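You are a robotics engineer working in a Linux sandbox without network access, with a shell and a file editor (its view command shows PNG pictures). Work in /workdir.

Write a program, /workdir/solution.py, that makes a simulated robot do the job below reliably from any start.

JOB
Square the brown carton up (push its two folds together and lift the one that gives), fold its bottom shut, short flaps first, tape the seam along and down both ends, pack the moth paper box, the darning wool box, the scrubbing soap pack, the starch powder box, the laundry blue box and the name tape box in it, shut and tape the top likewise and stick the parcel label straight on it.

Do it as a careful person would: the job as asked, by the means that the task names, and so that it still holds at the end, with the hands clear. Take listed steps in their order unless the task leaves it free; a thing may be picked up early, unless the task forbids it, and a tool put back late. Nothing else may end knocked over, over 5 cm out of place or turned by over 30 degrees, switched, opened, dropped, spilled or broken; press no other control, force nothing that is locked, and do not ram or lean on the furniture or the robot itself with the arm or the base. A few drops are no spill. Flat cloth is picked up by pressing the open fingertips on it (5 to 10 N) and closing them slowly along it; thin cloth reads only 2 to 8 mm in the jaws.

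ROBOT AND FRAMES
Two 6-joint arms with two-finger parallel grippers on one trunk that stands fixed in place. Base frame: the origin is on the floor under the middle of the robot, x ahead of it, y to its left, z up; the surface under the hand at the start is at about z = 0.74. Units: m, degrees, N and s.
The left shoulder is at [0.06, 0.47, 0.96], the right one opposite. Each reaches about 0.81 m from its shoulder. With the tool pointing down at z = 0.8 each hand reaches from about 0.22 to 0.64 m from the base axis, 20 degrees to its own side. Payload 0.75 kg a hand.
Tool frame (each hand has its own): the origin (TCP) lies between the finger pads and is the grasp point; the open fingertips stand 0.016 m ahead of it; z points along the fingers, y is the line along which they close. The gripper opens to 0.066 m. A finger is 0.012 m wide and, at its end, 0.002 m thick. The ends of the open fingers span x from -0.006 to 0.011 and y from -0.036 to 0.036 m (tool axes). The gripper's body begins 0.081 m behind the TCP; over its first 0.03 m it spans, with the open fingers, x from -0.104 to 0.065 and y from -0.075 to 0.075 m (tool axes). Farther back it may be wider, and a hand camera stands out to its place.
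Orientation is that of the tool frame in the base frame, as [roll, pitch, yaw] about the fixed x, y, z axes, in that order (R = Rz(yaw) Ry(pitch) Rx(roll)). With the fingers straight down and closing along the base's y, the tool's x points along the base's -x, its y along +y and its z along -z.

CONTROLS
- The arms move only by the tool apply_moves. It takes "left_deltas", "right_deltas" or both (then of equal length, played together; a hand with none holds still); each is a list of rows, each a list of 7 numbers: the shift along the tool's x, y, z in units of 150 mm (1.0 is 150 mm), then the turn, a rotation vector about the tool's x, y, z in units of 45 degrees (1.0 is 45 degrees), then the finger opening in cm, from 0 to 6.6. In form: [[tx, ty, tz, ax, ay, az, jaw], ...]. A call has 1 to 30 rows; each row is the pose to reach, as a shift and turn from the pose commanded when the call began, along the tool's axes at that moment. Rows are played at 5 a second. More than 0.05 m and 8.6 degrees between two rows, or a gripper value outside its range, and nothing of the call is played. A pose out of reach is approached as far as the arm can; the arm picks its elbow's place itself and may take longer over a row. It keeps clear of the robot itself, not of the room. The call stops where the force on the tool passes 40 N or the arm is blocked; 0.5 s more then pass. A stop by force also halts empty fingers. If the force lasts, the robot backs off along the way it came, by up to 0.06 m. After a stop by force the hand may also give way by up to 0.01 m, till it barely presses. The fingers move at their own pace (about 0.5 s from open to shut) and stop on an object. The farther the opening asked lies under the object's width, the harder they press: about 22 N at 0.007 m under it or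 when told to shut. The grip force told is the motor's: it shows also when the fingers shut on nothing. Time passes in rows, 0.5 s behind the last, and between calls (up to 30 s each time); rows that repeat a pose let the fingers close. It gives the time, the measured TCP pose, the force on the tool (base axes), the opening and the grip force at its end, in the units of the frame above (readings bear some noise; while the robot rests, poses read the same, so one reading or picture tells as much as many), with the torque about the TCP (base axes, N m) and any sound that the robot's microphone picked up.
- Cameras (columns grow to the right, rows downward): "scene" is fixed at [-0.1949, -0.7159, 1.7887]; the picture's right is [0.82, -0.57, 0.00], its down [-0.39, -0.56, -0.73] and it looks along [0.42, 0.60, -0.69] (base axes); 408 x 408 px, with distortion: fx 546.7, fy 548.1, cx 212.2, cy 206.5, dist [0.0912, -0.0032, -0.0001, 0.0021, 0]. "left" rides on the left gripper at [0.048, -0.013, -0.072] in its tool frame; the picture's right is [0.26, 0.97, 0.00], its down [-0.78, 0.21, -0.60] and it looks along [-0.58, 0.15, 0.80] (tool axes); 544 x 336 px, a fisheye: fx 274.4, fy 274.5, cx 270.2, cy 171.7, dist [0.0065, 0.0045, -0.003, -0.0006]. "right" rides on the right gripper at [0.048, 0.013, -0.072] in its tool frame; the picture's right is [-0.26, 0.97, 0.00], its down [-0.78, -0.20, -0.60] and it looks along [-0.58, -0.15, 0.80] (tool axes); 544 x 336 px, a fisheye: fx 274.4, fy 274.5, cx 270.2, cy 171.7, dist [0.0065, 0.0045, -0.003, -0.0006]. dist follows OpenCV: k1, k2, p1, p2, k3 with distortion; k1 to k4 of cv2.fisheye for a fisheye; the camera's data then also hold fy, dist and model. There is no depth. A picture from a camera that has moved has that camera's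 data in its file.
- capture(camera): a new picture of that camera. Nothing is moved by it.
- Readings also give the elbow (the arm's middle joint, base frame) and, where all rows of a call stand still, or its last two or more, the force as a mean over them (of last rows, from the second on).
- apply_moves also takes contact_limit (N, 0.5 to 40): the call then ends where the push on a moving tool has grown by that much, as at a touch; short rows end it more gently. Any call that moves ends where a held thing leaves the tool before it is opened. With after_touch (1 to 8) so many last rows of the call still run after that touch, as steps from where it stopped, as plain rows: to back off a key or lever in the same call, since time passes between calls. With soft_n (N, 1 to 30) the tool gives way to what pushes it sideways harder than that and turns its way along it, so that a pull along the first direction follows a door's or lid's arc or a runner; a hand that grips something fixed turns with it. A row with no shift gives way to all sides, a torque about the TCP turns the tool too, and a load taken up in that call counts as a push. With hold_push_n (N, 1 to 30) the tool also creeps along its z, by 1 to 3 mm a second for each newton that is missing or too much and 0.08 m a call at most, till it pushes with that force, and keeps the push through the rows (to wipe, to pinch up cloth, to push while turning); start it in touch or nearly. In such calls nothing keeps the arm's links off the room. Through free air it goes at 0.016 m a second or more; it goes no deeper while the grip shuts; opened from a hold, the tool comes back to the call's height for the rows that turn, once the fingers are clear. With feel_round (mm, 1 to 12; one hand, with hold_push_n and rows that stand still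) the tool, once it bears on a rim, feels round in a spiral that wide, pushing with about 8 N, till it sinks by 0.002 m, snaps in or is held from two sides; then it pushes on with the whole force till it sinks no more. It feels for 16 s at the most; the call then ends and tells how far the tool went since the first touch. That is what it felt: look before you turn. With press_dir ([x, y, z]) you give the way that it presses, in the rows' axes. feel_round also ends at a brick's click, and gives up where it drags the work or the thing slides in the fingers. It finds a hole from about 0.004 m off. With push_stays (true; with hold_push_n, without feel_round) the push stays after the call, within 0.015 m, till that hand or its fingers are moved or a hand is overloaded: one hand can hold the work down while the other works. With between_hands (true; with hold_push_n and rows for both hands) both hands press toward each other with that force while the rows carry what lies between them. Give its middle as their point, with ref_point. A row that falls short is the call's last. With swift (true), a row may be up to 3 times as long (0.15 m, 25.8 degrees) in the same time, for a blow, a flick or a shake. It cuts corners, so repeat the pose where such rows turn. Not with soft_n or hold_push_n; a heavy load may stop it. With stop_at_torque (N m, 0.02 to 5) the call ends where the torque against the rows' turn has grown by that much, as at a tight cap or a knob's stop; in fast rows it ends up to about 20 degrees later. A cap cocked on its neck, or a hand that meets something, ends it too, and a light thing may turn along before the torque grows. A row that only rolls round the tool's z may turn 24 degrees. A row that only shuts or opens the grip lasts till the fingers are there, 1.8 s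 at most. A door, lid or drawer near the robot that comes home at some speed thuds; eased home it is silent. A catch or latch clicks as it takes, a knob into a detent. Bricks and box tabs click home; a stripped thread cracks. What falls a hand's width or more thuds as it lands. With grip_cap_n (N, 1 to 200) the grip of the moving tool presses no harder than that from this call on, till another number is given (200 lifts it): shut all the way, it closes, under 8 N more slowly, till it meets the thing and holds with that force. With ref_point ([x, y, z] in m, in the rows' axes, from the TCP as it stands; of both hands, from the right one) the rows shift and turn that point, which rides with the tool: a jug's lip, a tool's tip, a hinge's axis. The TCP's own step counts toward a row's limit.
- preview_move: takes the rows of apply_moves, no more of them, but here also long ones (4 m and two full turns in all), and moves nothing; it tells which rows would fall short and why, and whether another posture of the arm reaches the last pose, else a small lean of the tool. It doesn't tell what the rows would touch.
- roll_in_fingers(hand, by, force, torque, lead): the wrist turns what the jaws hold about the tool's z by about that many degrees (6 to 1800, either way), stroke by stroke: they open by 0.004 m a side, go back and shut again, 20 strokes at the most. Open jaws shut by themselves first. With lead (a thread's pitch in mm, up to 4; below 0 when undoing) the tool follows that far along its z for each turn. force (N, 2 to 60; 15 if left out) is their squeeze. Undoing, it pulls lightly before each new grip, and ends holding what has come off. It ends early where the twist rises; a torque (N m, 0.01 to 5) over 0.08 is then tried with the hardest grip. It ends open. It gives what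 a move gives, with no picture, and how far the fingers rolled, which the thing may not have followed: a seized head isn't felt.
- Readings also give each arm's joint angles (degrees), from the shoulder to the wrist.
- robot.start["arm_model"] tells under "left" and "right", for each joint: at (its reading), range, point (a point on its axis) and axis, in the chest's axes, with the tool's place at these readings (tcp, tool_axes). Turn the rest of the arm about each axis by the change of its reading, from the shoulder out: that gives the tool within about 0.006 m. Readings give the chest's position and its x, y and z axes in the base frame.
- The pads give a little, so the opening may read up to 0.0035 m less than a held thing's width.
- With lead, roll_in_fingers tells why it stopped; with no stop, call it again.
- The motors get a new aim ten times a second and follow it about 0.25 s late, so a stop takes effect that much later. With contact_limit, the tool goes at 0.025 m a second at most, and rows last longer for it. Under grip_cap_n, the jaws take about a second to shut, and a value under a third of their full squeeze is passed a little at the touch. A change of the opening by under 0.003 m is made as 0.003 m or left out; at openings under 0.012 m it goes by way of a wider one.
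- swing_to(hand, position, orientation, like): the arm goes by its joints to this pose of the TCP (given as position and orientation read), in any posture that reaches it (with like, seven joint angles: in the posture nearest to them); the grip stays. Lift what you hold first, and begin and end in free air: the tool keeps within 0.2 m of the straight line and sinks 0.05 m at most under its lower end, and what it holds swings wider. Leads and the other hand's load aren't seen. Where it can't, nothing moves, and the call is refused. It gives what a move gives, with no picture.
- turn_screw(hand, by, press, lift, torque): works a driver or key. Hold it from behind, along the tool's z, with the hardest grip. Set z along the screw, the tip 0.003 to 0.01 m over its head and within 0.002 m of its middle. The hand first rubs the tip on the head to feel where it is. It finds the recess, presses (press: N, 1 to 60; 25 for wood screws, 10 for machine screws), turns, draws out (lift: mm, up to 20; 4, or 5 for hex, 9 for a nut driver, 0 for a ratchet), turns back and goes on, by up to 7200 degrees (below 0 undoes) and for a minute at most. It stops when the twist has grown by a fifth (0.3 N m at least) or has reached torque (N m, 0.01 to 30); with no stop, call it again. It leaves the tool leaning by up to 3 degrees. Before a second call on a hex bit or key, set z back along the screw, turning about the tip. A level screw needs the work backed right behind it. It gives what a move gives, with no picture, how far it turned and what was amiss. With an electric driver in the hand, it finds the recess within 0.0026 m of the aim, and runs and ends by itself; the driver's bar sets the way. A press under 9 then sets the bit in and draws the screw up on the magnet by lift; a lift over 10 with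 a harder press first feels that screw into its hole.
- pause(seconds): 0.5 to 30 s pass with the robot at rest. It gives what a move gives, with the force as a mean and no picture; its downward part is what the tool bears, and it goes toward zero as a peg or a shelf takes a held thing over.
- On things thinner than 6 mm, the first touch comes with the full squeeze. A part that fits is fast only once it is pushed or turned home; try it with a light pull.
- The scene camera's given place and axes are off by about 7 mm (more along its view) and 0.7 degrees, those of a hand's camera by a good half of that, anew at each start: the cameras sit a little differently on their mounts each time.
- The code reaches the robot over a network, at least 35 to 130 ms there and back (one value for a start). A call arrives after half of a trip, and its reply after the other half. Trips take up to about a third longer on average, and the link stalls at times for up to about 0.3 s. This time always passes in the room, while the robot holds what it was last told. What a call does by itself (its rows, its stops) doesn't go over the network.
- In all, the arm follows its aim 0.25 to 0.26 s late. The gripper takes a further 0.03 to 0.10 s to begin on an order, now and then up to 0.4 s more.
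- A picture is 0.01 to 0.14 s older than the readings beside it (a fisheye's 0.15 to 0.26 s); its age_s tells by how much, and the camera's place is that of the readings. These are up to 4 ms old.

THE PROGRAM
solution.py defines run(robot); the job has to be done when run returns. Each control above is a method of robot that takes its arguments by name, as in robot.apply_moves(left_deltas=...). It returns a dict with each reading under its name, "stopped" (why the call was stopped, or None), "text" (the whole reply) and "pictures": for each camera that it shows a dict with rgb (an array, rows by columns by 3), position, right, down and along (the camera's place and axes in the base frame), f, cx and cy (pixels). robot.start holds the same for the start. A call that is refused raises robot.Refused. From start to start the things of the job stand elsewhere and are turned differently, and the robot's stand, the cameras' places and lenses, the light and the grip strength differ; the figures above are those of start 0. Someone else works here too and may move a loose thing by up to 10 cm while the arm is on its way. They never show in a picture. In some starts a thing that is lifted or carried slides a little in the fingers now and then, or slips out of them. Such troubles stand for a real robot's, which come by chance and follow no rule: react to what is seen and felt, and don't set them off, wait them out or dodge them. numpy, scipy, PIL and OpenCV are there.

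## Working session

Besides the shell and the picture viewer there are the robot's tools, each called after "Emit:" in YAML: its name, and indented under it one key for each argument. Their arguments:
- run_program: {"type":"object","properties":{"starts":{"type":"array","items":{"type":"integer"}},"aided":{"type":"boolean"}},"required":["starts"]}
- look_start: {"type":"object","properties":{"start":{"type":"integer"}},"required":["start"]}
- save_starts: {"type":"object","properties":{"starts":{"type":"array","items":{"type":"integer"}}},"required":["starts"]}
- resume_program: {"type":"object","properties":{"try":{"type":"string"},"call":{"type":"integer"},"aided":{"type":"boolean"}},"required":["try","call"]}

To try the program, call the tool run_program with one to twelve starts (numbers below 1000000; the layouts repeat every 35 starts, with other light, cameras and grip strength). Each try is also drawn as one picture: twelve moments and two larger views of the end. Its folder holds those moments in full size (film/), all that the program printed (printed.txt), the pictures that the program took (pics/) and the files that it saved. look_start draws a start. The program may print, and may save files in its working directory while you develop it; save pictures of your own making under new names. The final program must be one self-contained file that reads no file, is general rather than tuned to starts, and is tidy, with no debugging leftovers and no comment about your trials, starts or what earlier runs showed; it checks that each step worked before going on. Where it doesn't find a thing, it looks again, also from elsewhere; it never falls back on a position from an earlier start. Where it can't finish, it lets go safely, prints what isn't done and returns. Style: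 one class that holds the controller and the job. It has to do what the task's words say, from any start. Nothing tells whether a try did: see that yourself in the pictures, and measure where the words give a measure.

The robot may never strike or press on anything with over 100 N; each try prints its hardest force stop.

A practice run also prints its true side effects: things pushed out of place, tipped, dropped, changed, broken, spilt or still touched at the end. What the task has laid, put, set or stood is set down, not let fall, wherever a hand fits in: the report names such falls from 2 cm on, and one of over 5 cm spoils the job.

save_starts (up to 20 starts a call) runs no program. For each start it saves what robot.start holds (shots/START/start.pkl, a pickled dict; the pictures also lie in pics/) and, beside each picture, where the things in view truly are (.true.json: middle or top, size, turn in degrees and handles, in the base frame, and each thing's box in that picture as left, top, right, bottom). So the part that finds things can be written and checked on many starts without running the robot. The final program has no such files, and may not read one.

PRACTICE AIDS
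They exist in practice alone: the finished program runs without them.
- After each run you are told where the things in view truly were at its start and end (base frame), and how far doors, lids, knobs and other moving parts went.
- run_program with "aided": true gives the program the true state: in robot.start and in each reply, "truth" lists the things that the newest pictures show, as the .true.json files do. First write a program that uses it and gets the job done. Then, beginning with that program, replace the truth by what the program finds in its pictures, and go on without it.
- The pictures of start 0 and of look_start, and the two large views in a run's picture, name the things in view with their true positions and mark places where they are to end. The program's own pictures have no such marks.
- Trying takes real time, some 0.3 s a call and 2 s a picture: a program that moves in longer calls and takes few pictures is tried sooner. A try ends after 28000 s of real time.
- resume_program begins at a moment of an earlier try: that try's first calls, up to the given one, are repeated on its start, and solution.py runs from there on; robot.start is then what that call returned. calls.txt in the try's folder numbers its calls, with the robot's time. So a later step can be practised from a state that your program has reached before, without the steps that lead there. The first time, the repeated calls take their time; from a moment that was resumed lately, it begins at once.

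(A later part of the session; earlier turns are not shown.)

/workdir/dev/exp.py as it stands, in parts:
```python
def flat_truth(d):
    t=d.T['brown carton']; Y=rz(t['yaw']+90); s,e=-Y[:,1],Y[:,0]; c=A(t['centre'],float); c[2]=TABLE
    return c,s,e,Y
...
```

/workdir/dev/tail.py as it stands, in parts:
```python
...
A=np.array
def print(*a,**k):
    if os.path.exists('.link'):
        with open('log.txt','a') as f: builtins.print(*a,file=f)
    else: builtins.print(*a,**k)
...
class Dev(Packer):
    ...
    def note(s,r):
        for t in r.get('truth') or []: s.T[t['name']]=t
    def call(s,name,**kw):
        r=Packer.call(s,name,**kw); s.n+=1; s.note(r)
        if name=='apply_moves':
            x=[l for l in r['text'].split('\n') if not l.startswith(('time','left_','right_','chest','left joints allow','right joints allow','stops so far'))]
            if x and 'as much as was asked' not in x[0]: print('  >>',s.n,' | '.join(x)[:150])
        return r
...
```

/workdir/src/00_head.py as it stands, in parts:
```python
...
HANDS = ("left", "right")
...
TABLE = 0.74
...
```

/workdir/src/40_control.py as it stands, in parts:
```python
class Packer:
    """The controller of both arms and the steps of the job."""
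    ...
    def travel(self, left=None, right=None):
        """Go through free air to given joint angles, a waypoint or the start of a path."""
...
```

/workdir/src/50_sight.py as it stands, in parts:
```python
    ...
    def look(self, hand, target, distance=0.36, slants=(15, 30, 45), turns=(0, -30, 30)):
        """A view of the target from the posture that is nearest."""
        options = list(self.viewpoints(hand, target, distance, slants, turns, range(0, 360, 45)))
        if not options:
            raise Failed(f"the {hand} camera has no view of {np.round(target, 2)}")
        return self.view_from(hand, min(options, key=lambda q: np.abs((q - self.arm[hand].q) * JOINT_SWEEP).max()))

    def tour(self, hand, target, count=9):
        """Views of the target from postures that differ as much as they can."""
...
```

```bash
cd /workdir && cat dev/tail.py dev/mk.sh dev/logs.sh dev/off.py; tail -30 solution.py
```

```text
# ======================================================================= practice only
import pickle, json, os, builtins, traceback
A=np.array
def print(*a,**k):
    if os.path.exists('.link'):
        with open('log.txt','a') as f: builtins.print(*a,file=f)
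    else: builtins.print(*a,**k)
def f3(v,n=3): return '['+' '.join(f'{x:.{n}f}' for x in v)+']'
class Dev(Packer):
    def __init__(s,robot,state=None):
        s.n=0; s.T={}; s.last=[]; s.loud=True; Packer.__init__(s,robot); s.note(robot.start)
        if state:
            s.__dict__.update(pickle.load(open('/workdir/runs/'+state+'.state','rb'))); s.loud=True
            s.blocks.update({k:Block(*b) for k,b in getattr(s,'B',{}).items()})
            for a in s.arm.values(): a.__dict__.setdefault('held',np.zeros((0,3)))
    def note(s,r):
        for t in r.get('truth') or []: s.T[t['name']]=t
    def call(s,name,**kw):
        r=Packer.call(s,name,**kw); s.n+=1; s.note(r)
        if name=='apply_moves':
            x=[l for l in r['text'].split('\n') if not l.startswith(('time','left_','right_','chest','left joints allow','right joints allow','stops so far'))]
            if x and 'as much as was asked' not in x[0]: print('  >>',s.n,' | '.join(x)[:150])
        return r
    def play(s,tracks,**kw):
        for h,t in tracks.items():
            Q=A([s.arm[h].q]+[x[0] for x in t]); w=[]
            if min(margin(q) for q in Q)<1.5: w.append('LIMIT '+f3(min(Q,key=margin),0))
            if np.abs(np.diff(Q,axis=0)).max()>25: w.append('JUMP')
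            if max(stretch(h,*forward(h,q)) for q in Q)>REACH-1e-4: w.append('REACH')
            if w: print('  !!',s.n,h,*w)
        q0={h:nearest(h,s.arm[h].q,*s.pose(h)) for h in tracks}; st=Packer.play(s,tracks,**kw)
        with open('data.pkl','ab') as f:
            for h in tracks: a=s.arm[h]; pickle.dump(dict(n=s.n,h=h,st=st,rows=len(tracks[h]),q=a.q,way=a.way,trim=a.trim,push=a.push,q0=q0[h],qm=nearest(h,a.q,*s.pose(h)),qc=nearest(h,a.q,*a.command),F=s.now[h+'_wrist_force']),f)
        return st
    def save(s,name):
        pickle.dump({k:v for k,v in s.__dict__.items() if k not in('robot','now','blocks')}|{'B':{k:tuple(b) for k,b in s.blocks.items()}},open(name+'.state','wb')); print('CHECKPOINT',name,'call',s.n)
    def show(s,tag='',hands=HANDS):
        for h in ([hands] if isinstance(hands,str) else hands):
            p,R=s.pose(h); a=s.arm[h]
            print(f"{s.n} {tag} {h[0].upper()} p{f3(p)} e{f3((p-a.p)*1000,0)} r{f3(rotvec(R@a.R.T),0)} F{f3(s.now[h+'_wrist_force'],0)} w{s.width(h)*1000:.1f} q{f3(a.q[3:],0)}")
    def capture(s,h):
        v=Packer.capture(s,h); s.last=s.now.get('truth') or []; cv2.imwrite(f'v{s.n:04d}{h[0]}.png',s.now['pictures'][h]['rgb'][:,:,::-1])
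        pickle.dump(dict(hand=h,q=v.q,pic={k:x for k,x in s.now['pictures'][h].items() if k!='rgb'},fault=s.arm[h].fault,truth=s.last,way=s.arm[h].way,load=s.arm[h].load,w=s.width(h),tag=getattr(s,'tag','')),open(f'v{s.n:04d}{h[0]}.pkl','wb')); v.n=s.n
        return v
    def pic(s,cam,name=None):
        r=s.call('capture',camera=cam); p=r['pictures'][cam]
        if name: s.keep(p,name,r.get('truth'))
        s.last=r.get('truth') or []
        return p
    def keep(s,p,name,truth=None):
        cv2.imwrite(f'{name}.png',p['rgb'][:,:,::-1]); json.dump({k:(v.tolist() if hasattr(v,'tolist') else v) for k,v in p.items() if k!='rgb'}|{'truth':truth,'read':{k:v for k,v in s.now.items() if k.startswith(('left_','right_'))}},open(name+'.json','w'))
    def tell(s,tag=''):
        o=[]
        for t in s.last:
            n=t['name']
            if n=='brown carton': o.append(f"C{f3(t['centre'])} yaw{t['yaw']} tilt{t['tilt']}")
            elif n.startswith('brown carton') and 'now' in t: o.append(''.join(w[:2] for w in n.split()[2:4])+f"={t['now']:.0f}")
            elif n=='brown carton inside': o.append('in'+f3(t['top'])+f" y{t['yaw']:.0f}")
            elif n=='red tape gun' and t['centre'][2]>0.772: o.append(f"G{f3(t['centre'])} yaw{t['yaw']} tilt{t['tilt']} h{t.get('handles')}")
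        print('   T',tag,' '.join(sorted(o)))
    def wall(s):
        a=[180-t['now'] if 'back' in t['name'] else t['now'] for t in s.last if t['name'].endswith('wall') and 'now' in t]
        return a[0] if a else -1
    def snap(s,name,cams=('scene',)):
        seen={}
        for c in cams: s.pic(c,f'{s.n:03d}_{name}_{c[0]}'); seen.update({t['name']:t for t in s.last})
        s.last=list(seen.values()); s.tell(name)
#!/bin/bash
# src/*.py + practice subclass + helper experiments + stdin -> solution.py
cd /workdir; cat src/*.py dev/tail.py dev/exp.py - > solution.py; python3 -c "import solution"
#!/bin/bash
# logs of the newest run number (all starts); N = lines
cd /workdir; n=$(ls runs | sort | tail -1 | cut -d_ -f1); for R in runs/${n}_*; do echo "== $R"; cut -c1-${W:-170} $R/log.txt | tail -${N:-60}; grep -A12 Traceback $R/printed.txt | tail -8; done
"""offline access to the program's pieces"""
import glob,json,pickle,sys
exec(''.join(open(f).read() for f in sorted(glob.glob('/workdir/src/*.py'))+['/workdir/dev/tail.py','/workdir/dev/exp.py']))
def start(n): return pickle.load(open(f'/workdir/shots/{n}/start.pkl','rb'))
def things(n):
    T={}
    for c in ('scene','left','right'):
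        for t in json.load(open(f'/workdir/shots/{n}/pics/000_{c}.true.json'))['things']: T[t['name']]=t
    return T
def loadpic(path):
    p=json.load(open(path[:-4]+'.json'))
    for k in ['position','right','down','along','dist']: p[k]=A(p[k])
    p['rgb']=cv2.imread(path)[:,:,::-1].copy(); return p
def topview(p,z=0.74,x=(0.0,0.95),y=(-0.7,0.7),res=0.004):
    X,Y=np.meshgrid(np.arange(x[1],x[0],-res),np.arange(y[1],y[0],-res),indexing='ij')
    return sample(p['rgb'],project(p,np.stack([X,Y,np.full_like(X,z)],-1))), (lambda q:(int(round((y[1]-q[1])/res)),int(round((x[1]-q[0])/res))))
def tile(ims,cols,path='/workdir/tmp/m.png'):
    h=max(i.shape[0] for i in ims); w=max(i.shape[1] for i in ims); out=np.zeros((h*-(-len(ims)//cols),w*cols,3),np.uint8)
    for k,i in enumerate(ims): out[k//cols*h:k//cols*h+i.shape[0],k%cols*w:k%cols*w+i.shape[1]]=i
    cv2.imwrite(path,out[:,:,::-1])
def loadviews(run):
    out=[]
    for f in sorted(glob.glob(f'/workdir/runs/{run}/v????[lr].pkl')):
        d=pickle.load(open(f,'rb')); rgb=cv2.imread(f[:-4]+'.png')[:,:,::-1].copy(); v=place(view_of(d['hand'],d['q'],d['pic']|{'rgb':rgb}),d['fault']); v.rgb=rgb; v.d=d; v.n=int(f[-9:-5]); v.truth={t['name']:t for t in d['truth']}; out.append(v)
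    return out
def draw(v,solids,colour=None,label=''):
    im=v.rgb.copy(); yy,xx=np.indices(im.shape[:2])
    if colour:
        for p in project(v,v.origin+outline(v,colour)@v.axes.T).round().astype(int): im[min(p[1],335),min(p[0],543)]=(255,0,255)
    if len(solids):
        m=(beyond(v,solids,rays(v,np.stack([xx,yy],-1)))<0).reshape(im.shape[:2]); im[m&~shrunk(m,3)]=(0,255,255)
    cv2.putText(im,f'{v.n} {label}',(5,330),0,0.5,(255,255,0),1); return im
    for h in HANDS:
      for k in (0,180):
        for lam in range(-45,46,15):
          for th in (0,-10,10,-20,20):
            F=rz(t['yaw']+k); p,R=grasp(size,lam,0); tip=p+R@A(TIP); R=rx(th)@R; G=(tip-R@A(TIP),R); to_=A([*to,c[2]+0.002])
            for F2 in (rz(yaw),rz(yaw+180)):
                if stretch(h,*held(G,c+0.08*UP,F)[:2])<0.59 and stretch(h,*held(G,to_,F2)[:2])<0.59:
                    cost=abs(lam)+3*abs(th)+(h=='right')*30+(lam<-30)*50+0.05*abs(wrap(heading(F[:,0])-heading(F2[:,0])))
                    if (best is None or cost<best[0]) and min(ok(h,[held(G,c+0.08*UP,F),held(G,c,F)]),ok(h,[held(G,to_+0.08*UP,F2),held(G,to_,F2)]))>0.5: best=(cost,h,G,F,F2,to_,lam,th)
    _,h,G,F,F2,to_,lam,th=best; print('bring',name,h,lam,th); take(d,h,G,c,F,size)
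    d.travel(**{h:[held(G,to_+0.08*UP,F2),held(G,to_,F2)]}); d.go(h,held(G,to_,F2),step=0.012); d.grip(h,6.6,3); d.shift(h,0.08*UP); d.snap('brought',[h]); print(d.T[name])
SLOTS=[(0.05,-1,0.748,22,0.02),(-0.05,-1,0.748,8,-0.02),(0.05,1,0.748,22,0.02),(-0.05,1,0.748,8,-0.02),(0,-1,0.778,15,0),(0,1,0.786,15,0)]
def pack(d,k,c,s,th=20):
    name=ITEMS[k]; col,row,floor,lam,off=SLOTS[k]; t=d.T[name]; size=t['size']; G=grasp(size,lam,off); n=np.cross(UP,s); h='left'
    def options(): t=d.T[name]; return max((ok(h,[held(G,A(t['centre'])+0.08*UP,F),held(G,A(t['centre']),F)]),i,F) for i,F in enumerate((rz(t['yaw']),rz(t['yaw']+180))))
    if options()[0]<0.5: bring(d,name,(0.42,0.36) if k>2 else (0.55,0.42),-60)
    _,_,F=options(); take(d,h,G,A(d.T[name]['centre']),F,size)
    def at(a,b,z,tilt): return held(G,c+a*s+b*row*n+z*UP,rz(heading(s))@rx(tilt*row))
    z=floor+0.003+size[1]/2*sind(th)+size[2]/2*cosd(th)
    path=[at(off-0.07,0,0.98,0),at(off-0.02,0.01,0.965,5),at(off,0.025,0.9,15),at(col,0.04,z+0.04,th),at(col,0.04,z,th)]
    print(name,[(round(m),round(q5),round(float(st),3)) for m,q5,st,Q in track(h,path)])
    d.travel(left=path); d.go(h,path[1:4],step=0.015); d.settle(h); d.go(h,path[4],step=0.008); d.show('in',h); d.snap('in%d'%k,['left'])
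    d.grip(h,size[1]*100+0.9,4); d.go(h,path[3:0:-1],step=0.015); d.snap('out%d'%k,['left']); c,s=inside(d); t=d.T[name]; x=A(t['centre'])-c
    print('  ->',f3([x@s*1000,x@np.cross(UP,s)*1000,x[2]*1000],0),round(wrap(t['yaw']-heading(s),180)),t['tilt']); d.go(h,path[0]); return c,s
def run(robot):
    d=Dev(robot); d.tag='survey'
    d.look('left',A([0.5,0.4,TABLE]),0.42,(10,20),(0,)); d.look('right',A([0.48,-0.38,TABLE]),0.42,(10,20),(0,))
    c,s,e,Y=flat_truth(d) if 'brown carton' in d.T else (A([0.42,0.15,TABLE]),A([0,-1,0]),0,0); c=c+0.085*s
    for h in HANDS:
        q=d.arm[h].q; d.tag='tour'; d.tour(h,c,12); d.travel(**{h:q})
```

```bash
cd /workdir && cat dev/exp.py
```

```text
def flat_truth(d):
    t=d.T['brown carton']; Y=rz(t['yaw']+90); s,e=-Y[:,1],Y[:,0]; c=A(t['centre'],float); c[2]=TABLE
    return c,s,e,Y
CORNER=(-0.003,0,0.016); TIP=(0.0025,0,0.016); ZERO=np.zeros(3)
def opening(d,zone=-0.03,h=0.002,F=22,shift=0.08,lt=18,rt=22):
    c,s,e,Y=flat_truth(d); RL=Y@rx(-lt)@rz(-90)@DOWN; RR=Y@rx(rt)@rz(90)@DOWN
    L=c-0.12*s+zone*e; R=c+0.29*s+zone*e
    d.travel(aim(L-0.008*s+0.12*UP,RL,CORNER,0),aim(R+0.01*s+0.12*UP,RR,CORNER,0))
    d.move(aim(L-0.008*s+0.025*UP,RL,CORNER),aim(R+0.01*s+0.025*UP,RR,CORNER)); d.settle(*HANDS); d.show('settled')
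    d.touch('left',-0.04*UP); d.touch('right',-0.04*UP); z0=d.point('right',CORNER)[2]; tl=d.point('left',CORNER)
    d.move(Aim(push=-3*UP),Aim(d.arm['right'].p+0.008*UP)); R[2]=z0+h
    d.go('right',[aim(R+0.01*s,RR,CORNER),aim(R+0.005*s,RR,CORNER)],step=0.004); d.settle('right')
    d.go('right',aim(R-0.012*s,RR,CORNER,None,-3*s),step=0.004); tr=d.point('right',CORNER); print('h',round(tr[2]-z0,4)); tr[2]=R[2]
    d.move(Aim(push=s*F*0.6-3*UP),aim(tr,RR,CORNER,None,-s*F)); gap=lambda:np.linalg.norm(d.point('left',CORNER)-d.point('right',CORNER)); g0=gap()
    tr=tr-0.005*s
    rad=lambda t:s*cosd(t)+UP*sind(t)
    arc=lambda t:tr+0.17*(rad(t)-rad(2))
    def go(t,f,lt,lz,sh,rt,tag):
        Rl=turn(e,-lt)@RL; Rr=turn(e,rt)@RR; o=s*shift*sh; u=unit(arc(t)-tl)
        d.move(aim(tl+UP*lz+o,Rl,CORNER,None,u*f*0.85),aim(arc(t)+o,Rr,CORNER,None,-u*f),step=0.008,swivel=3); d.pic('scene')
        print(f'  {tag} t{t} lt{lt} rt{rt} wall {d.wall():.1f} dgap {(gap()-g0)*1000:.1f}',f3(d.now['right_wrist_force'],0))
    go(14,F,0,0.004,0,0,'lift')
    for lt_,rt_ in ((-10,-10),(8,-10),(8,8),(-10,8),(0,0)):
        if d.wall()>6: break
        go(14,F,lt_,0.006,0,rt_,'rock')
    for a in [(24,12,0,0.006,0,0),(35,7,0,0.008,0,0),(55,4,8,0.012,0.5,8),(75,3,18,0.015,1,16),(97,2,28,0.015,1,23)]: go(*a,'arc')
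    d.show('held'); d.geo=(c,s,e,Y,d.point('right',CORNER),zone); d.save('b')
def overbend(d,top=154,press=6):
    c,s,e,Y,C,zone=d.geo; rad=lambda t:s*cosd(t)+UP*sind(t)
    d.go('left',[Aim(d.arm['left'].p-0.03*s+0.02*UP,push=ZERO),Aim(d.arm['left'].p-0.07*s+0.2*UP)]); d.snap('lone'); t0=d.wall()
    RT=Y@rx(-35)@DOWN; P=C-0.055*s-zone*e; P[2]=TABLE+0.177
    d.go('left',[aim(P-0.1*s+0.06*UP,RT,TIP),aim(P+0.02*UP,RT,TIP)]); d.touch('left',-0.05*UP); P=d.point('left',TIP); print('top',f3(P))
    d.go('left',Aim(push=-press*UP)); d.shift('right',0.04*s+0.03*UP,push=ZERO); d.snap('top'); t0=d.wall()
    d.shift('right',0.08*s+0.08*UP)
    arc=lambda t:P+0.17*(rad(t)-rad(t0))
    for T in ([105,115,125],[135,145,top]):
        d.go('left',[aim(arc(t),RT,TIP,None,-UP*(press if t<130 else 3)) for t in T],step=0.01); d.snap('o%d'%T[-1]); d.show('','left')
    d.go('left',[aim(arc(t),RT,TIP,None,-UP*1) for t in range(top-8,99,-8)],step=0.015); d.shift('left',0.06*UP,push=ZERO); d.snap('rest'); d.save('c')
def box_truth(d):
    """centre and axes (s left->right, e bottom->top, n front->back) from whichever walls are in view"""
    T={t['name'][13:]:t for t in d.last if t['name'].startswith('brown carton')}
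    for k in T: 
        if 'centre' in T[k] and k.endswith('wall') or k=='': print('     ',k,T[k].get('centre'),T[k].get('axis'),T[k].get('pivot'),T[k].get('yaw'),T[k].get('tilt'))
def tumble(d,c,s,c2,F=8,tilt=30,phi=(-45,45),yaw=0,jaws=(0,6.6),lift=0.915,drop=0.012):
    """hold the carton (centre c) between its short walls and turn its near side up"""
    far=np.cross(UP,s); left=-s; half=0.1235; P={}
    def pose(h,a,centre,gap,f,y=0):
        w=s*(1 if h=='left' else -1); o=far*sind(a)+UP*cosd(a); z=cosd(tilt)*w-sind(tilt)*o; x=-(cosd(tilt)*o+sind(tilt)*w)
        Y=rz(y); R=Y@np.column_stack([x,np.cross(z,x),z]); w=Y@w
        return aim(centre-w*(half+gap),R,CORNER,jaws[HANDS.index(h)],w*f)
    both=lambda *a:[pose(h,*a) for h in HANDS]
    d.travel(*both(phi[0],c+0.13*UP,0.05,0)); d.move(*both(phi[0],c,0.025,0)); d.settle(*HANDS)
    d.move(*both(phi[0],c,0,0),step=0.008); d.move(*both(phi[0],c,0,F)); d.show('hold'); d.snap('hold')
    hi=(c+c2)/2; hi[2]=lift; mid=c.copy(); mid[2]=max(c[2]+0.015,lift-0.02)
    seq=[both(phi[0],mid,0,F)]+[both(phi[0]+(phi[1]-phi[0])*t,np.r_[(c+(c2-c)*t)[:2],lift],0,F,yaw*t) for t in np.linspace(0.1,1,10)]
    d.move(*map(list,zip(*seq[:6])),step=0.015); d.snap('half'); d.move(*map(list,zip(*seq[6:])),step=0.015); d.show('turned'); d.snap('turned')
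    d.move(*both(phi[1],c2+0.004*UP,0,F,yaw),step=0.008); d.move(*both(phi[1],c2-0.002*UP,0,F,yaw),step=0.004); d.show('down'); d.snap('down')
    d.move(*both(phi[1],c2,0,0,yaw)); d.move(*both(phi[1],c2,0.03,0,yaw),step=0.01); d.move(*both(phi[1],c2+0.1*UP,0.07,0,yaw)); d.snap('free'); box_truth(d)
def wallz(d): return [(t['name'][13:15],t['centre']) for t in d.last if t['name'].endswith('wall')]
def sq(h,s,a,tilt,centre,gap,f,jaw=6.6,half=0.1235):
    """hand h on the short wall; a = roll about s (0: D405 up), tilt about tool y (+: hand toward the D405 side)"""
    far=np.cross(UP,s); w=s*(1 if h=='left' else -1); o=far*sind(a)+UP*cosd(a); z=cosd(tilt)*w-sind(tilt)*o; x=-(cosd(tilt)*o+sind(tilt)*w)
    return aim(centre-w*(half+gap),np.column_stack([x,np.cross(z,x),z]),TIP,jaw,w*f)
def centre_truth(d):
    T={t['name'][13:]:t for t in d.last if t['name'].startswith('brown carton')}
    if 'left wall' in T and 'right wall' in T:
        l,r=A(T['left wall']['centre']),A(T['right wall']['centre']); return (l+r)/2,unit((r-l)*[1,1,0])
    print('no walls',list(T))
def pair(seq): return [list(x) for x in zip(*seq)]
def quarter(d,c,s,c2,s2,up=0.05,F=13,jaw=4.5,t0=0,t1=10):
    """lying carton (centre c) -> upside down at c2"""
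    yaw=wrap(heading(s2)-heading(s))
    def at(u,lift,gap,f,h2=0):
        a=90*u; ss=rz(yaw*u)@s; far=np.cross(UP,ss); cc=c+(c2-c)*u; cc[2]=TABLE+0.136*sind(a)+0.0885*cosd(a)+lift
        H=cc+up*(UP*cosd(a)+far*sind(a))
        return [sq(h,ss,a-90,t0+(t1-t0)*u,H,gap,f,jaw) for h in HANDS]
    turn_=[at(u,0.015,0,F) for u in np.linspace(0,1,10)]
    d.travel(*pair([at(0,0.12,0.04,0),at(0,0,0.02,0)]+turn_)); d.move(*at(0,0,0.02,0)); d.settle(*HANDS)
    d.move(*at(0,0,0,0),step=0.008); d.move(*at(0,0,0,F)); d.show('hold')
    d.move(*pair(turn_[:5]),step=0.015); d.snap('half'); d.move(*pair(turn_[5:]),step=0.015); d.snap('turned'); print(wallz(d))
    d.move(*at(1,0,0,F),step=0.005); d.show('down'); d.move(*at(1,0,0,0)); d.move(*at(1,0,0.03,0),step=0.01); d.move(*at(1,0.1,0.06,0)); d.snap('free'); print(wallz(d))
def flap_aim(c,w,z0,ang,r,tilt,f=0,jaw=0,half=0.1185,along=0,flip=False):
    """tip on the outside of the flap whose wall faces -w"""
    x=unit(cosd(tilt)*w+sind(tilt)*UP); z=sind(tilt)*w-cosd(tilt)*UP
    if flip: x=-x
    u=UP*cosd(ang)+w*sind(ang); nrm=-w*cosd(ang)+UP*sind(ang); P=c-w*half+np.cross(UP,w)*along; P[2]=z0
    return aim(P+r*u+0.006*nrm,np.column_stack([x,np.cross(z,x),z]),TIP,jaw,-nrm*f)
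def reachable(h,f,limit=0.585):
    """f(lean) -> Aim; the least lean that keeps the wrist within reach"""
    ls=sorted(range(-60,61,5),key=abs)
    ok=[l for l in ls if stretch(h,*f(l)[:2])<limit]
    return ok[0] if ok else min(ls,key=lambda l:stretch(h,*f(l)[:2]))
def flap2(c,w,z0,half,ang,r,tilt,lean=0,f=0,along=0,fork=0):
    """tip on the outside of the flap that folds toward w. fork: open fingers across the flap, sign picks the camera side"""
    t=np.cross(UP,w); x=unit(cosd(tilt)*w+sind(tilt)*UP); z=sind(tilt)*w-cosd(tilt)*UP; R=turn(x,lean)@np.column_stack([x,np.cross(z,x),z]); off=TIP
    if fork: R=R@rz(90*fork); off=(0.0025,0.035*fork,0.016)
    u=UP*cosd(ang)+w*sind(ang); nrm=-w*cosd(ang)+UP*sind(ang); P=c-w*half+t*along; P[2]=z0
    return aim(P+r*u+0.004*nrm,R,off,6.6 if fork else 0,-nrm*f)
def short_flaps(d,c,s,z0,hold=3):
    W=dict(zip(HANDS,(s,-s))); L={h:reachable(h,lambda l:flap2(c,W[h],z0,0.1185,-25,0.075,20,l)) for h in HANDS}; print('lean',L)
    both=lambda a,r,t,f=0,k=1:[flap2(c,W[h],z0,0.1185,a,r,t,L[h]*k,f) for h in HANDS]
    path=[both(t,0.06,20,4*(t>0),1-t/120) for t in range(0,121,15)]+[both(135,0.06,10,5,0),both(152,0.06,3,5,0)]
    d.travel(*pair([both(-25,0.075,20)]+path)); d.settle(*HANDS); d.move(*pair(path),step=0.012); d.call('pause',seconds=hold); d.snap('over'); d.show()
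    d.move(*pair([both(t,0.06,10,0,0) for t in (135,120,105,90,70)]+[both(20,0.13,20)]),step=0.015); d.snap('short')
def edge_aim(c,w,z0,back,ang,f=0,lean=45,depth=0.02,along=0,r=0.085,half=0.0835,cam=1):
    """closed fingers lean toward `back`; their side bears on the top edge of the flap that folds toward w"""
    z=-back*sind(lean)-UP*cosd(lean); y=np.cross(UP,back)*cam; R=axes(z,y)
    u=UP*cosd(ang)+w*sind(ang); P=c-w*half-back*along; P[2]=z0
    k=np.clip((ang-35)/45,0,1)
    edge=P+r*u+z*depth/cosd(lean)-w*(0.004+0.42*depth/cosd(lean))
    face=P+0.06*u+0.003*(-w*cosd(ang)+UP*sind(ang))
    return aim(edge+k*(face-edge),R,TIP,0,f*(w*cosd(ang)*0.6-UP*max(sind(ang),0.3)))
def fork_aim(c,s,along,z,f=0,jaw=6.6,lean=45):
    P=c+along*s; P[2]=z; return aim(P,axes(s*sind(lean)-UP*cosd(lean),np.cross(UP,-s)),TIP,jaw,-UP*f)
def long_flaps(d,c,s,z0,hold=10):
    n=np.cross(UP,s); both=lambda a,f=0,**k:[edge_aim(c,-n,z0,-s,a,f,**k),edge_aim(c,n,z0,s,a,f,cam=1,**k)]
    path=[both(a,6*(a>0)) for a in range(0,91,10)]
    d.travel(*pair([both(-10,r=0.15)]+path)); d.move(*both(-10)); d.settle(*HANDS)
    for k in (slice(0,4),slice(4,7),slice(7,10)):
        d.move(*pair(path[k]),step=0.012); d.snap('long'); d.show()
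    d.call('pause',seconds=hold); d.snap('held')
    d.move(*pair([both(a) for a in (80,70,60,50,40,30)]+[both(20,r=0.15)]),step=0.015); d.snap('free')
def gunK(b=41): u=A([-cosd(b),0,sind(b)]); v=A([0,1.,0]); return np.column_stack([u,v,np.cross(u,v)])
def gun_aim(roller,t,alpha,push=None,b=41,L=0.201,jaw=0):
    u=-(cosd(alpha)*t+sind(alpha)*UP); v=-sind(alpha)*t+cosd(alpha)*UP; G=np.column_stack([u,v,np.cross(u,v)])
    return Aim(A(roller)-u*L+0.0335*v,G@gunK(b).T,jaw,push)
def pick_gun(d,centre,yaw,u=-0.055):
    G=rz(yaw); R=G@DOWN; p=A(centre)+G@A([u,-0.0175,-0.003])
    d.travel(right=Aim(p+0.14*UP,R,6.6)); d.settle('right'); d.snap('above',['right']); d.go('right',Aim(p+0.04*UP)); d.settle('right'); d.go('right',Aim(p),step=0.01); d.settle('right'); d.grip('right',0,6); d.show('grip','right')
    a=d.arm['right']; K=gunK(); a.load=(3.5,0.085*K[:,0]); a.held=A([(0.2,0,0),(0.1,0.07,0),(0.1,-0.045,0),(-0.1,0,0)])@K.T
    d.shift('right',0.05*UP,step=0.006); d.shift('right',0.16*UP,step=0.012); d.show('lifted','right')
def others(d): return [t for t in d.last if not t['name'].startswith(('brown carton','goal')) and not t['name'].endswith(('box','pack','label','feeder'))]
def roller_truth(d):
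    g=[t for t in d.last if t['name']=='red tape gun']
    if not g: return None
    g=g[0]; w=(d.pose('right')[1]@gunK())[:,2]; m=A(g['centre'])-A(g['handles'][0]); u=turn(w,-10.6)@unit(m); v=np.cross(w,u)
    return A(g['centre'])+0.142*u-0.051*v, np.degrees(np.arctan2(-u[2],-u@np.cross(w,UP)))
def rt(d,c,s,tag=''):
    d.pic('right'); r=roller_truth(d); n=np.cross(UP,s); p,R=d.pose('right'); m=p+R@gunK()@A([0.201,-0.0335,0]); L=lambda x:f3([(x-c)@s*1000,(x-c)@n*1000,x[2]*1000],0)
    print(d.n,tag,'true',r and (L(r[0]),round(r[1])),'read',L(m),'F',f3(d.now['right_wrist_force'],0),'w',round(d.width('right')*1000,1))
def put_gun(d,centre,yaw,u=-0.055):
    G=rz(yaw); R=G@DOWN; p=A(centre)+G@A([u,-0.0175,-0.003]); U=G[:,0]
    arc=lambda b:Aim(p+0.2*(UP*sind(b)+U*(1-cosd(b))),R)
    d.travel(right=Aim(arc(41).p+0.1*UP,R)); d.go('right',Aim(arc(41).p+0.02*UP)); d.settle('right')
    d.go('right',[arc(b) for b in (41,30,20,10,0)],step=0.01); a=d.arm['right']; a.load=None; a.held=np.zeros((0,3)); d.show('put','right')
    d.grip('right',5,3); d.shift('right',0.15*UP); d.snap('put',['right']); print(others(d))
def lab(d): return [(t['centre'],t['yaw'],t['tilt'],t.get('foot_top_z')) for t in d.last if t['name']=='parcel label']
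def eye(h,at,frm):
    z=unit(at-frm); sg=1 if h=='right' else -1; C=np.column_stack([[-0.26*sg,0.97,0],[-0.78,-0.2*sg,-0.6],[-0.58,-0.15*sg,0.8]])
    r=unit(np.cross(z,UP)); return [Aim(frm-R@A([0.048,0.013*sg,-0.072]),R,6.6) for R in (Rotation.from_matrix(np.column_stack([k*r,np.cross(z,k*r),z])@np.linalg.inv(C)).as_matrix() for k in (1,-1))]
def inside(d):
    t=[t for t in d.last if t['name']=='brown carton inside'][0]; c=A(t['top'],float); c[2]=0; return c,rz(wrap(t['yaw']+90,180)-90)[:,0]
def couple(c,z,az,half,lever,off,sense=1,flip=1):
    """left finger on the wall whose outward normal has azimuth az"""
    nrm=rz(az)[:,0]; r=nrm*(half+off)+np.cross(UP,nrm)*lever*sense; out=[]
    for k in (1,-1):
        out.append(aim(c+k*r+UP*z,axes(vec(0,-k*0.707,-0.707),vec(k*flip,0,0)),TIP,0))
    return out
def spin(d,c,s,top):
    az=heading(s)+90
    for half,lever,a0,a1 in ((0.0875,0.09,az,90),(0.1225,0.06,0,90)):
        at=lambda a,gap=0,up=0:couple(c,top-0.03+up,a,half,lever,gap+0.003+0.008*cosd(a))
        path=[at(a0,0.02,0.06),at(a0,0.02)]+[at(a) for a in np.linspace(a0,a1,10)]+[at(a1,0.02),at(a1,0.03,0.06)]
        for h,p in zip(HANDS,pair(path)): print(h,[(round(m),round(q5),round(st,3)) for m,q5,st,Q in track(h,p)])
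        d.travel(*pair(path)); d.move(*path[1]); d.settle(*HANDS); d.move(*pair(path[2:-2]),step=0.012); d.show('turned'); d.move(*pair(path[-2:])); d.snap('spin')
def track(h,path):
    res=[]
    for q in postures(h,*path[0][:2]):
        Q=[q]; st=0
        for a,b in zip(path,path[1:]):
            sp=rotvec(a.R.T@b.R)
            for t in np.linspace(0.2,1,5):
                p,R=a.p+t*(b.p-a.p),a.R@from_rotvec(t*sp); Q.append(nearest(h,Q[-1],p,R)); st=max(st,stretch(h,p,R))
        Q=A(Q); res.append((min(margin(q) for q in Q),np.abs(Q[:,4]).min(),st,Q))
    return res
def strip(d,c,s,top,gun,yaw):
    t=-s; P=lambda a,z:c+a*s+UP*(top+z); g=lambda a,z,al,f=ZERO:gun_aim(P(a,z),t,al,f)
    pick_gun(d,gun,yaw)
    path=[g(0.17,0.06,105),g(0.15,-0.048,105),g(0.13,-0.048,105),g(0.115,-0.048,105,t*6),g(0.115,-0.003,105,t*6),g(0.12,0.012,105,t*4),g(0.12,0.032,105),g(0.09,0.032,105),g(0.09,0.017,105,-5*UP),g(0.05,0.017,110,-5*UP),g(-0.02,0.017,115,-5*UP),g(-0.02,0.17,115),g(0.2,0.17,110)]
    print([(round(m),round(q5),round(st,3)) for m,q5,st,Q in track('right',path)])
    d.travel(right=path); d.go('right',path[1]); d.settle('right'); rt(d,c,s,'before'); d.go('right',path[2:-2],step=0.006); rt(d,c,s,'end'); d.go('right',path[-2],step=0.012); d.go('right',path[-1]); put_gun(d,gun,yaw)
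def pin(d,c,s,top):
    d.travel(left=fork_aim(c,s,-0.07,top+0.05,0,4.5)); d.go('left',fork_aim(c,s,-0.07,top,0,4.5),step=0.008); d.go('left',fork_aim(c,s,-0.07,top,22,4.5))
def unpin(d,s): d.shift('left',0.1*UP,push=ZERO); d.shift('left',-0.1*s)
def roll(d,c,s,c2,s2,a0,a1,hold,height,t0,t1,F=13,jaw=4.5):
    """hold = (far, up) from the wall centre at the start; height(u) of the wall centre"""
    yaw=wrap(heading(s2)-heading(s))
    def at(u,lift,gap,f):
        b=(a1-a0)*u; ss=rz(yaw*u)@s; far=np.cross(UP,ss); cc=c+(c2-c)*u; cc[2]=TABLE+height(90*u)+lift
        H=cc+hold[0]*(far*cosd(b)-UP*sind(b))+hold[1]*(UP*cosd(b)+far*sind(b))
        return [sq(h,ss,a0+b,t0+(t1-t0)*u,H,gap,f,jaw) for h in HANDS]
    turn_=[at(u,0.015,0,F) for u in np.linspace(0,1,10)]; path=pair([at(0,0.08,0.04,0),at(0,0,0.02,0)]+turn_+[at(1,0,0,0),at(1,0,0.03,0)])
    for h,p in zip(HANDS,path): print(h,[(round(m),round(q5),round(float(st),3)) for m,q5,st,Q in track(h,p)])
    d.travel(*path); d.move(*at(0,0,0.02,0)); d.settle(*HANDS)
    d.move(*at(0,0,0,0),step=0.008); d.move(*at(0,0,0,F)); d.show('hold')
    d.move(*pair(turn_),step=0.015); d.snap('turned'); print(wallz(d))
    d.move(*at(1,0,0,F),step=0.005); d.show('down'); d.move(*at(1,0,0,0)); d.move(*at(1,0,0.03,0),step=0.01); d.move(*at(1,0.1,0.06,0)); d.snap('free'); print(wallz(d))
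def flare_aim(c,w,z0,back,ang,f=0,lean=45,depth=0.02,r=0.085,half=0.0835,gap=0):
    """the finger's side bears on the inside of the top edge of the flap whose inside faces w"""
    z=-back*sind(lean)-UP*cosd(lean); R=axes(z,np.cross(UP,back)); u=UP*cosd(ang)-w*sind(ang); P=c-w*half; P[2]=z0
    k=np.clip((ang-25)/40,0,1); edge=P+r*u+z*depth/cosd(lean)+w*(0.004+0.42*depth/cosd(lean)+gap)
    face=P+0.065*u+0.003*(w*cosd(ang)+UP*sind(ang))
    return aim(edge+k*(face-edge),R,TIP,0,f*(-w*cosd(ang)*0.6-UP*max(sind(ang),0.3)))
def flare(d,c,s,z0,top=80,hold=2):
    n=np.cross(UP,s); both=lambda a,f=0,**k:[flare_aim(c,-n,z0,-s,a,f,**k),flare_aim(c,n,z0,s,a,f,**k)]
    path=[both(a,6*(a>0)) for a in range(0,top+1,10)]; P=pair([both(0,r=0.15,gap=0.012),both(0,gap=0.012)]+path)
    for h,p in zip(HANDS,P): print(h,[(round(m),round(q5),round(float(st),3)) for m,q5,st,Q in track(h,p)])
    d.travel(*P); d.move(*both(0,gap=0.012)); d.settle(*HANDS); d.snap('in')
    d.move(*pair(path),step=0.012); d.call('pause',seconds=hold); d.snap('out'); d.show()
    d.move(*pair([both(a) for a in range(top-10,9,-10)]+[both(10,r=0.15)]),step=0.015); d.snap('flared')
def carry(d,c,s,c2,s2,z=0.822,tilt=18,F=11,lift=0.004):
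    yaw=wrap(heading(s2)-heading(s))
    def at(u,up,gap,f): return [sq(h,rz(yaw*u)@s,0,tilt,c+(c2-c)*u+UP*(z+up),gap,f,6.6) for h in HANDS]
    path=pair([at(0,0.08,0.04,0),at(0,0,0.02,0),at(1,0,0,0)])
    d.travel(*path); d.move(*at(0,0,0.02,0)); d.settle(*HANDS); d.move(*at(0,0,0,0),step=0.008); d.move(*at(0,0,0,F))
    d.move(*pair([at(0,lift,0,F),at(1,lift,0,F),at(1,0,0,F)]),step=0.01); d.show('carried'); d.move(*at(1,0,0,0)); d.move(*at(1,0,0.03,0),step=0.01); d.move(*at(1,0.1,0.06,0)); d.snap('carried')
ITEMS=['moth paper box','darning wool box','scrubbing soap pack','starch powder box','laundry blue box','name tape box']
def ok(h,path): return max(min(m/10,(q5-5)/10,(0.597-st)/0.01) for m,q5,st,Q in track(h,path))
def grasp(size,lam,off,depth=0.016):
    R=ry(-lam)@DOWN; return A([-off,0,size[2]/2-depth])-R@A(TIP),R
def held(G,centre,F,jaw=None): return Aim(centre+F@G[0],F@G[1],jaw)
def take(d,h,G,centre,F,size,cap=10):
    a=lambda up,j:held(G,centre+up*UP,F,j); j=min(6.6,size[1]*100+2)
    d.travel(**{h:[a(0.08,j),a(0,j)]}); d.go(h,a(0.035,j)); d.settle(h); d.go(h,a(0,j),step=0.01); d.settle(h); d.grip(h,0,7,grip_cap_n=cap); w=d.width(h)
    d.go(h,a(0.1,0),step=0.02); print('  took w %.1f %.1f of %.1f'%(w*1000,d.width(h)*1000,size[1]*1000),f3(d.now[h+'_wrist_force'],1))
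def bring(d,name,to,yaw):
    t=d.T[name]; c=A(t['centre']); size=t['size']; best=None
    for h in HANDS:
      for k in (0,180):
        for lam in range(-45,46,15):
          for th in (0,-10,10,-20,20):
            F=rz(t['yaw']+k); p,R=grasp(size,lam,0); tip=p+R@A(TIP); R=rx(th)@R; G=(tip-R@A(TIP),R); to_=A([*to,c[2]+0.002])
            for F2 in (rz(yaw),rz(yaw+180)):
                if stretch(h,*held(G,c+0.08*UP,F)[:2])<0.59 and stretch(h,*held(G,to_,F2)[:2])<0.59:
                    cost=abs(lam)+3*abs(th)+(h=='right')*30+(lam<-30)*50+0.05*abs(wrap(heading(F[:,0])-heading(F2[:,0])))
                    if (best is None or cost<best[0]) and min(ok(h,[held(G,c+0.08*UP,F),held(G,c,F)]),ok(h,[held(G,to_+0.08*UP,F2),held(G,to_,F2)]))>0.5: best=(cost,h,G,F,F2,to_,lam,th)
    _,h,G,F,F2,to_,lam,th=best; print('bring',name,h,lam,th); take(d,h,G,c,F,size)
    d.travel(**{h:[held(G,to_+0.08*UP,F2),held(G,to_,F2)]}); d.go(h,held(G,to_,F2),step=0.012); d.grip(h,6.6,3); d.shift(h,0.08*UP); d.snap('brought',[h]); print(d.T[name])
SLOTS=[(0.05,-1,0.748,22,0.02),(-0.05,-1,0.748,8,-0.02),(0.05,1,0.748,22,0.02),(-0.05,1,0.748,8,-0.02),(0,-1,0.778,15,0),(0,1,0.786,15,0)]
def pack(d,k,c,s,th=20):
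    name=ITEMS[k]; col,row,floor,lam,off=SLOTS[k]; t=d.T[name]; size=t['size']; G=grasp(size,lam,off); n=np.cross(UP,s); h='left'
    def options(): t=d.T[name]; return max((ok(h,[held(G,A(t['centre'])+0.08*UP,F),held(G,A(t['centre']),F)]),i,F) for i,F in enumerate((rz(t['yaw']),rz(t['yaw']+180))))
    if options()[0]<0.5: bring(d,name,(0.42,0.36) if k>2 else (0.55,0.42),-60)
    _,_,F=options(); take(d,h,G,A(d.T[name]['centre']),F,size)
    def at(a,b,z,tilt): return held(G,c+a*s+b*row*n+z*UP,rz(heading(s))@rx(tilt*row))
    z=floor+0.003+size[1]/2*sind(th)+size[2]/2*cosd(th)
    path=[at(off-0.07,0,0.98,0),at(off-0.02,0.01,0.965,5),at(off,0.025,0.9,15),at(col,0.04,z+0.04,th),at(col,0.04,z,th)]
    print(name,[(round(m),round(q5),round(float(st),3)) for m,q5,st,Q in track(h,path)])
    d.travel(left=path); d.go(h,path[1:4],step=0.015); d.settle(h); d.go(h,path[4],step=0.008); d.show('in',h); d.snap('in%d'%k,['left'])
    d.grip(h,size[1]*100+0.9,4); d.go(h,path[3:0:-1],step=0.015); d.snap('out%d'%k,['left']); c,s=inside(d); t=d.T[name]; x=A(t['centre'])-c
    print('  ->',f3([x@s*1000,x@np.cross(UP,s)*1000,x[2]*1000],0),round(wrap(t['yaw']-heading(s),180)),t['tilt']); d.go(h,path[0]); return c,s
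```

```bash
cd /workdir && python3 - <<'E'
import re
s=open('dev/tail.py').read()
s=s.replace("r=Packer.call(s,name,**kw); s.n+=1; s.note(r)","r=Packer.call(s,name,**kw); s.n+=1; s.note(r); s.reply=r")
s=s.replace("s.last=s.now.get('truth') or []; cv2.imwrite(f'v{s.n:04d}{h[0]}.png',s.now['pictures'][h]","s.last=s.reply.get('truth') or []; cv2.imwrite(f'v{s.n:04d}{h[0]}.png',s.reply['pictures'][h]")
s=s.replace("for k,x in s.now['pictures'][h].items()","for k,x in s.reply['pictures'][h].items()")
s=s.replace("if k not in('robot','now','blocks')","if k not in('robot','now','blocks','reply')")
s=s.replace("for a in s.arm.values(): a.__dict__.setdefault('held',np.zeros((0,3)))","for a in s.arm.values(): a.__dict__.setdefault('held',np.zeros((0,3))); a.__dict__.setdefault('fault',np.zeros(12))")
s+='''
def run(robot):
    try: trial(robot)
    except BaseException as e: print('CRASH',traceback.format_exc()[-1200:])
'''
open('dev/tail.py','w').write(s)
E
cat dev/tail.py | tail -5
dev/mk.sh <<'E'
def trial(robot):
    d=Dev(robot); d.tag='survey'
    d.look('left',A([0.5,0.4,TABLE]),0.42,(10,20),(0,)); d.look('right',A([0.48,-0.38,TABLE]),0.42,(10,20),(0,))
    c,s,e,Y=flat_truth(d) if 'brown carton' in d.T else (A([0.42,0.15,TABLE]),A([0,-1,0]),0,0); c=c+0.085*s
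    for h in HANDS:
        q=d.arm[h].q; d.tag='tour'; d.tour(h,c,12); d.travel(**{h:q})
E
```

```text
        s.last=list(seen.values()); s.tell(name)

def run(robot):
    try: trial(robot)
    except BaseException as e: print('CRASH',traceback.format_exc()[-1200:])
```

Emit:
run_program:
  starts: [5]
  aided: true

```text
start 5: the program ran to its end; ended at 219 s after 92 calls; force stops 0; side effects: none; picture: runs/060_start5/film.png
truly, at the start (base frame, m): brown carton middle [0.403, 0.074, 0.742], turned -79.0 degrees; moth paper box middle [0.477, 0.498, 0.752], turned 127.0 degrees; brown carton inside top [0.359, 0.066, 0.828], turned -79.0 degrees; darning wool box middle [0.687, 0.393, 0.755], turned 31.0 degrees; scrubbing soap pack middle [0.443, 0.347, 0.757], turned 75.0 degrees; starch powder box middle [0.604, 0.106, 0.759], turned -163.0 degrees; laundry blue box middle [0.366, 0.48, 0.755], turned -98.0 degrees; name tape box middle [0.585, 0.244, 0.753], turned 147.0 degrees; parcel label middle [0.446, -0.499, 0.815], turned -71.0 degrees; brown carton front bottom flap middle [0.311, 0.057, 0.742], turned to 0.0 degrees (shut 90.0, open 0.0); brown carton left bottom flap middle [0.308, 0.092, 0.749], turned to 0.0 degrees (shut 90.0, open 0.0); brown carton back bottom flap middle [0.342, -0.11, 0.752], turned to 0.0 degrees (shut 90.0, open 0.0); brown carton left wall middle [0.396, 0.109, 0.749], turned to 2.0 degrees (shut 90.0, open 0.0); brown carton back wall middle [0.434, -0.093, 0.752], turned to 178.0 degrees (shut 90.0, open 0.0); brown carton left top flap middle [0.485, 0.125, 0.749], turned to 0.0 degrees (shut 90.0, open 0.0); brown carton front top flap middle [0.495, 0.092, 0.742], turned to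 0.0 degrees (shut 90.0, open 0.0)
truly, at the end (base frame, m): moth paper box middle [0.477, 0.498, 0.752], turned 127.0 degrees; brown carton inside top [0.359, 0.066, 0.828], turned -79.0 degrees; darning wool box middle [0.687, 0.393, 0.755], turned 31.0 degrees; scrubbing soap pack middle [0.443, 0.347, 0.757], turned 75.0 degrees; starch powder box middle [0.604, 0.106, 0.759], turned -163.0 degrees; laundry blue box middle [0.366, 0.48, 0.755], turned -98.0 degrees; name tape box middle [0.585, 0.244, 0.753], turned 147.0 degrees; parcel label middle [0.446, -0.499, 0.815], turned -71.0 degrees; label feeder middle [0.47, -0.49, 0.777], turned -71.0 degrees; red tape gun middle [0.593, -0.318, 0.769], turned -2.0 degrees; brown carton right wall middle [0.441, -0.127, 0.745], turned to 2.0 degrees (shut 90.0, open 0.0); brown carton left top flap middle [0.485, 0.125, 0.749], turned to 0.0 degrees (shut 90.0, open 0.0); brown carton left wall middle [0.396, 0.109, 0.749], turned to 2.0 degrees (shut 90.0, open 0.0); brown carton back bottom flap middle [0.342, -0.11, 0.752], turned to 0.0 degrees (shut 90.0, open 0.0); brown carton back wall middle [0.434, -0.093, 0.752], turned to 178.0 degrees (shut 90.0, open 0.0); brown carton left bottom flap middle [0.308, 0.092, 0.749], turned to 0.0 degrees (shut 90.0, open 0.0)
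truly, parts that move: brown carton front bottom flap turns from 90 (shut) to 0 (open) degrees: 0 at the start, 0 to 0 on the way, 0 at the end; brown carton left bottom flap turns from 90 (shut) to 0 (open) degrees: 0 at the start, 0 to 0 on the way, 0 at the end; brown carton back bottom flap turns from 90 (shut) to 0 (open) degrees: 0 at the start, 0 to 0 on the way, 0 at the end; brown carton left wall turns from 90 (shut) to 0 (open) degrees: 2 at the start, 2 to 2 on the way, 2 at the end; brown carton back wall turns from 90 (shut) to 0 (open) degrees: 178 at the start, 178 to 178 on the way, 178 at the end; brown carton left top flap turns from 90 (shut) to 0 (open) degrees: 0 at the start, 0 to 0 on the way, 0 at the end; brown carton front top flap turns from 90 (shut) to 0 (open) degrees: 0 at the start, 0 to 0 on the way, 0 at the end; brown carton back top flap turns from 90 (shut) to 0 (open) degrees: 0 at the start, 0 to 0 on the way, 0 at the end
```

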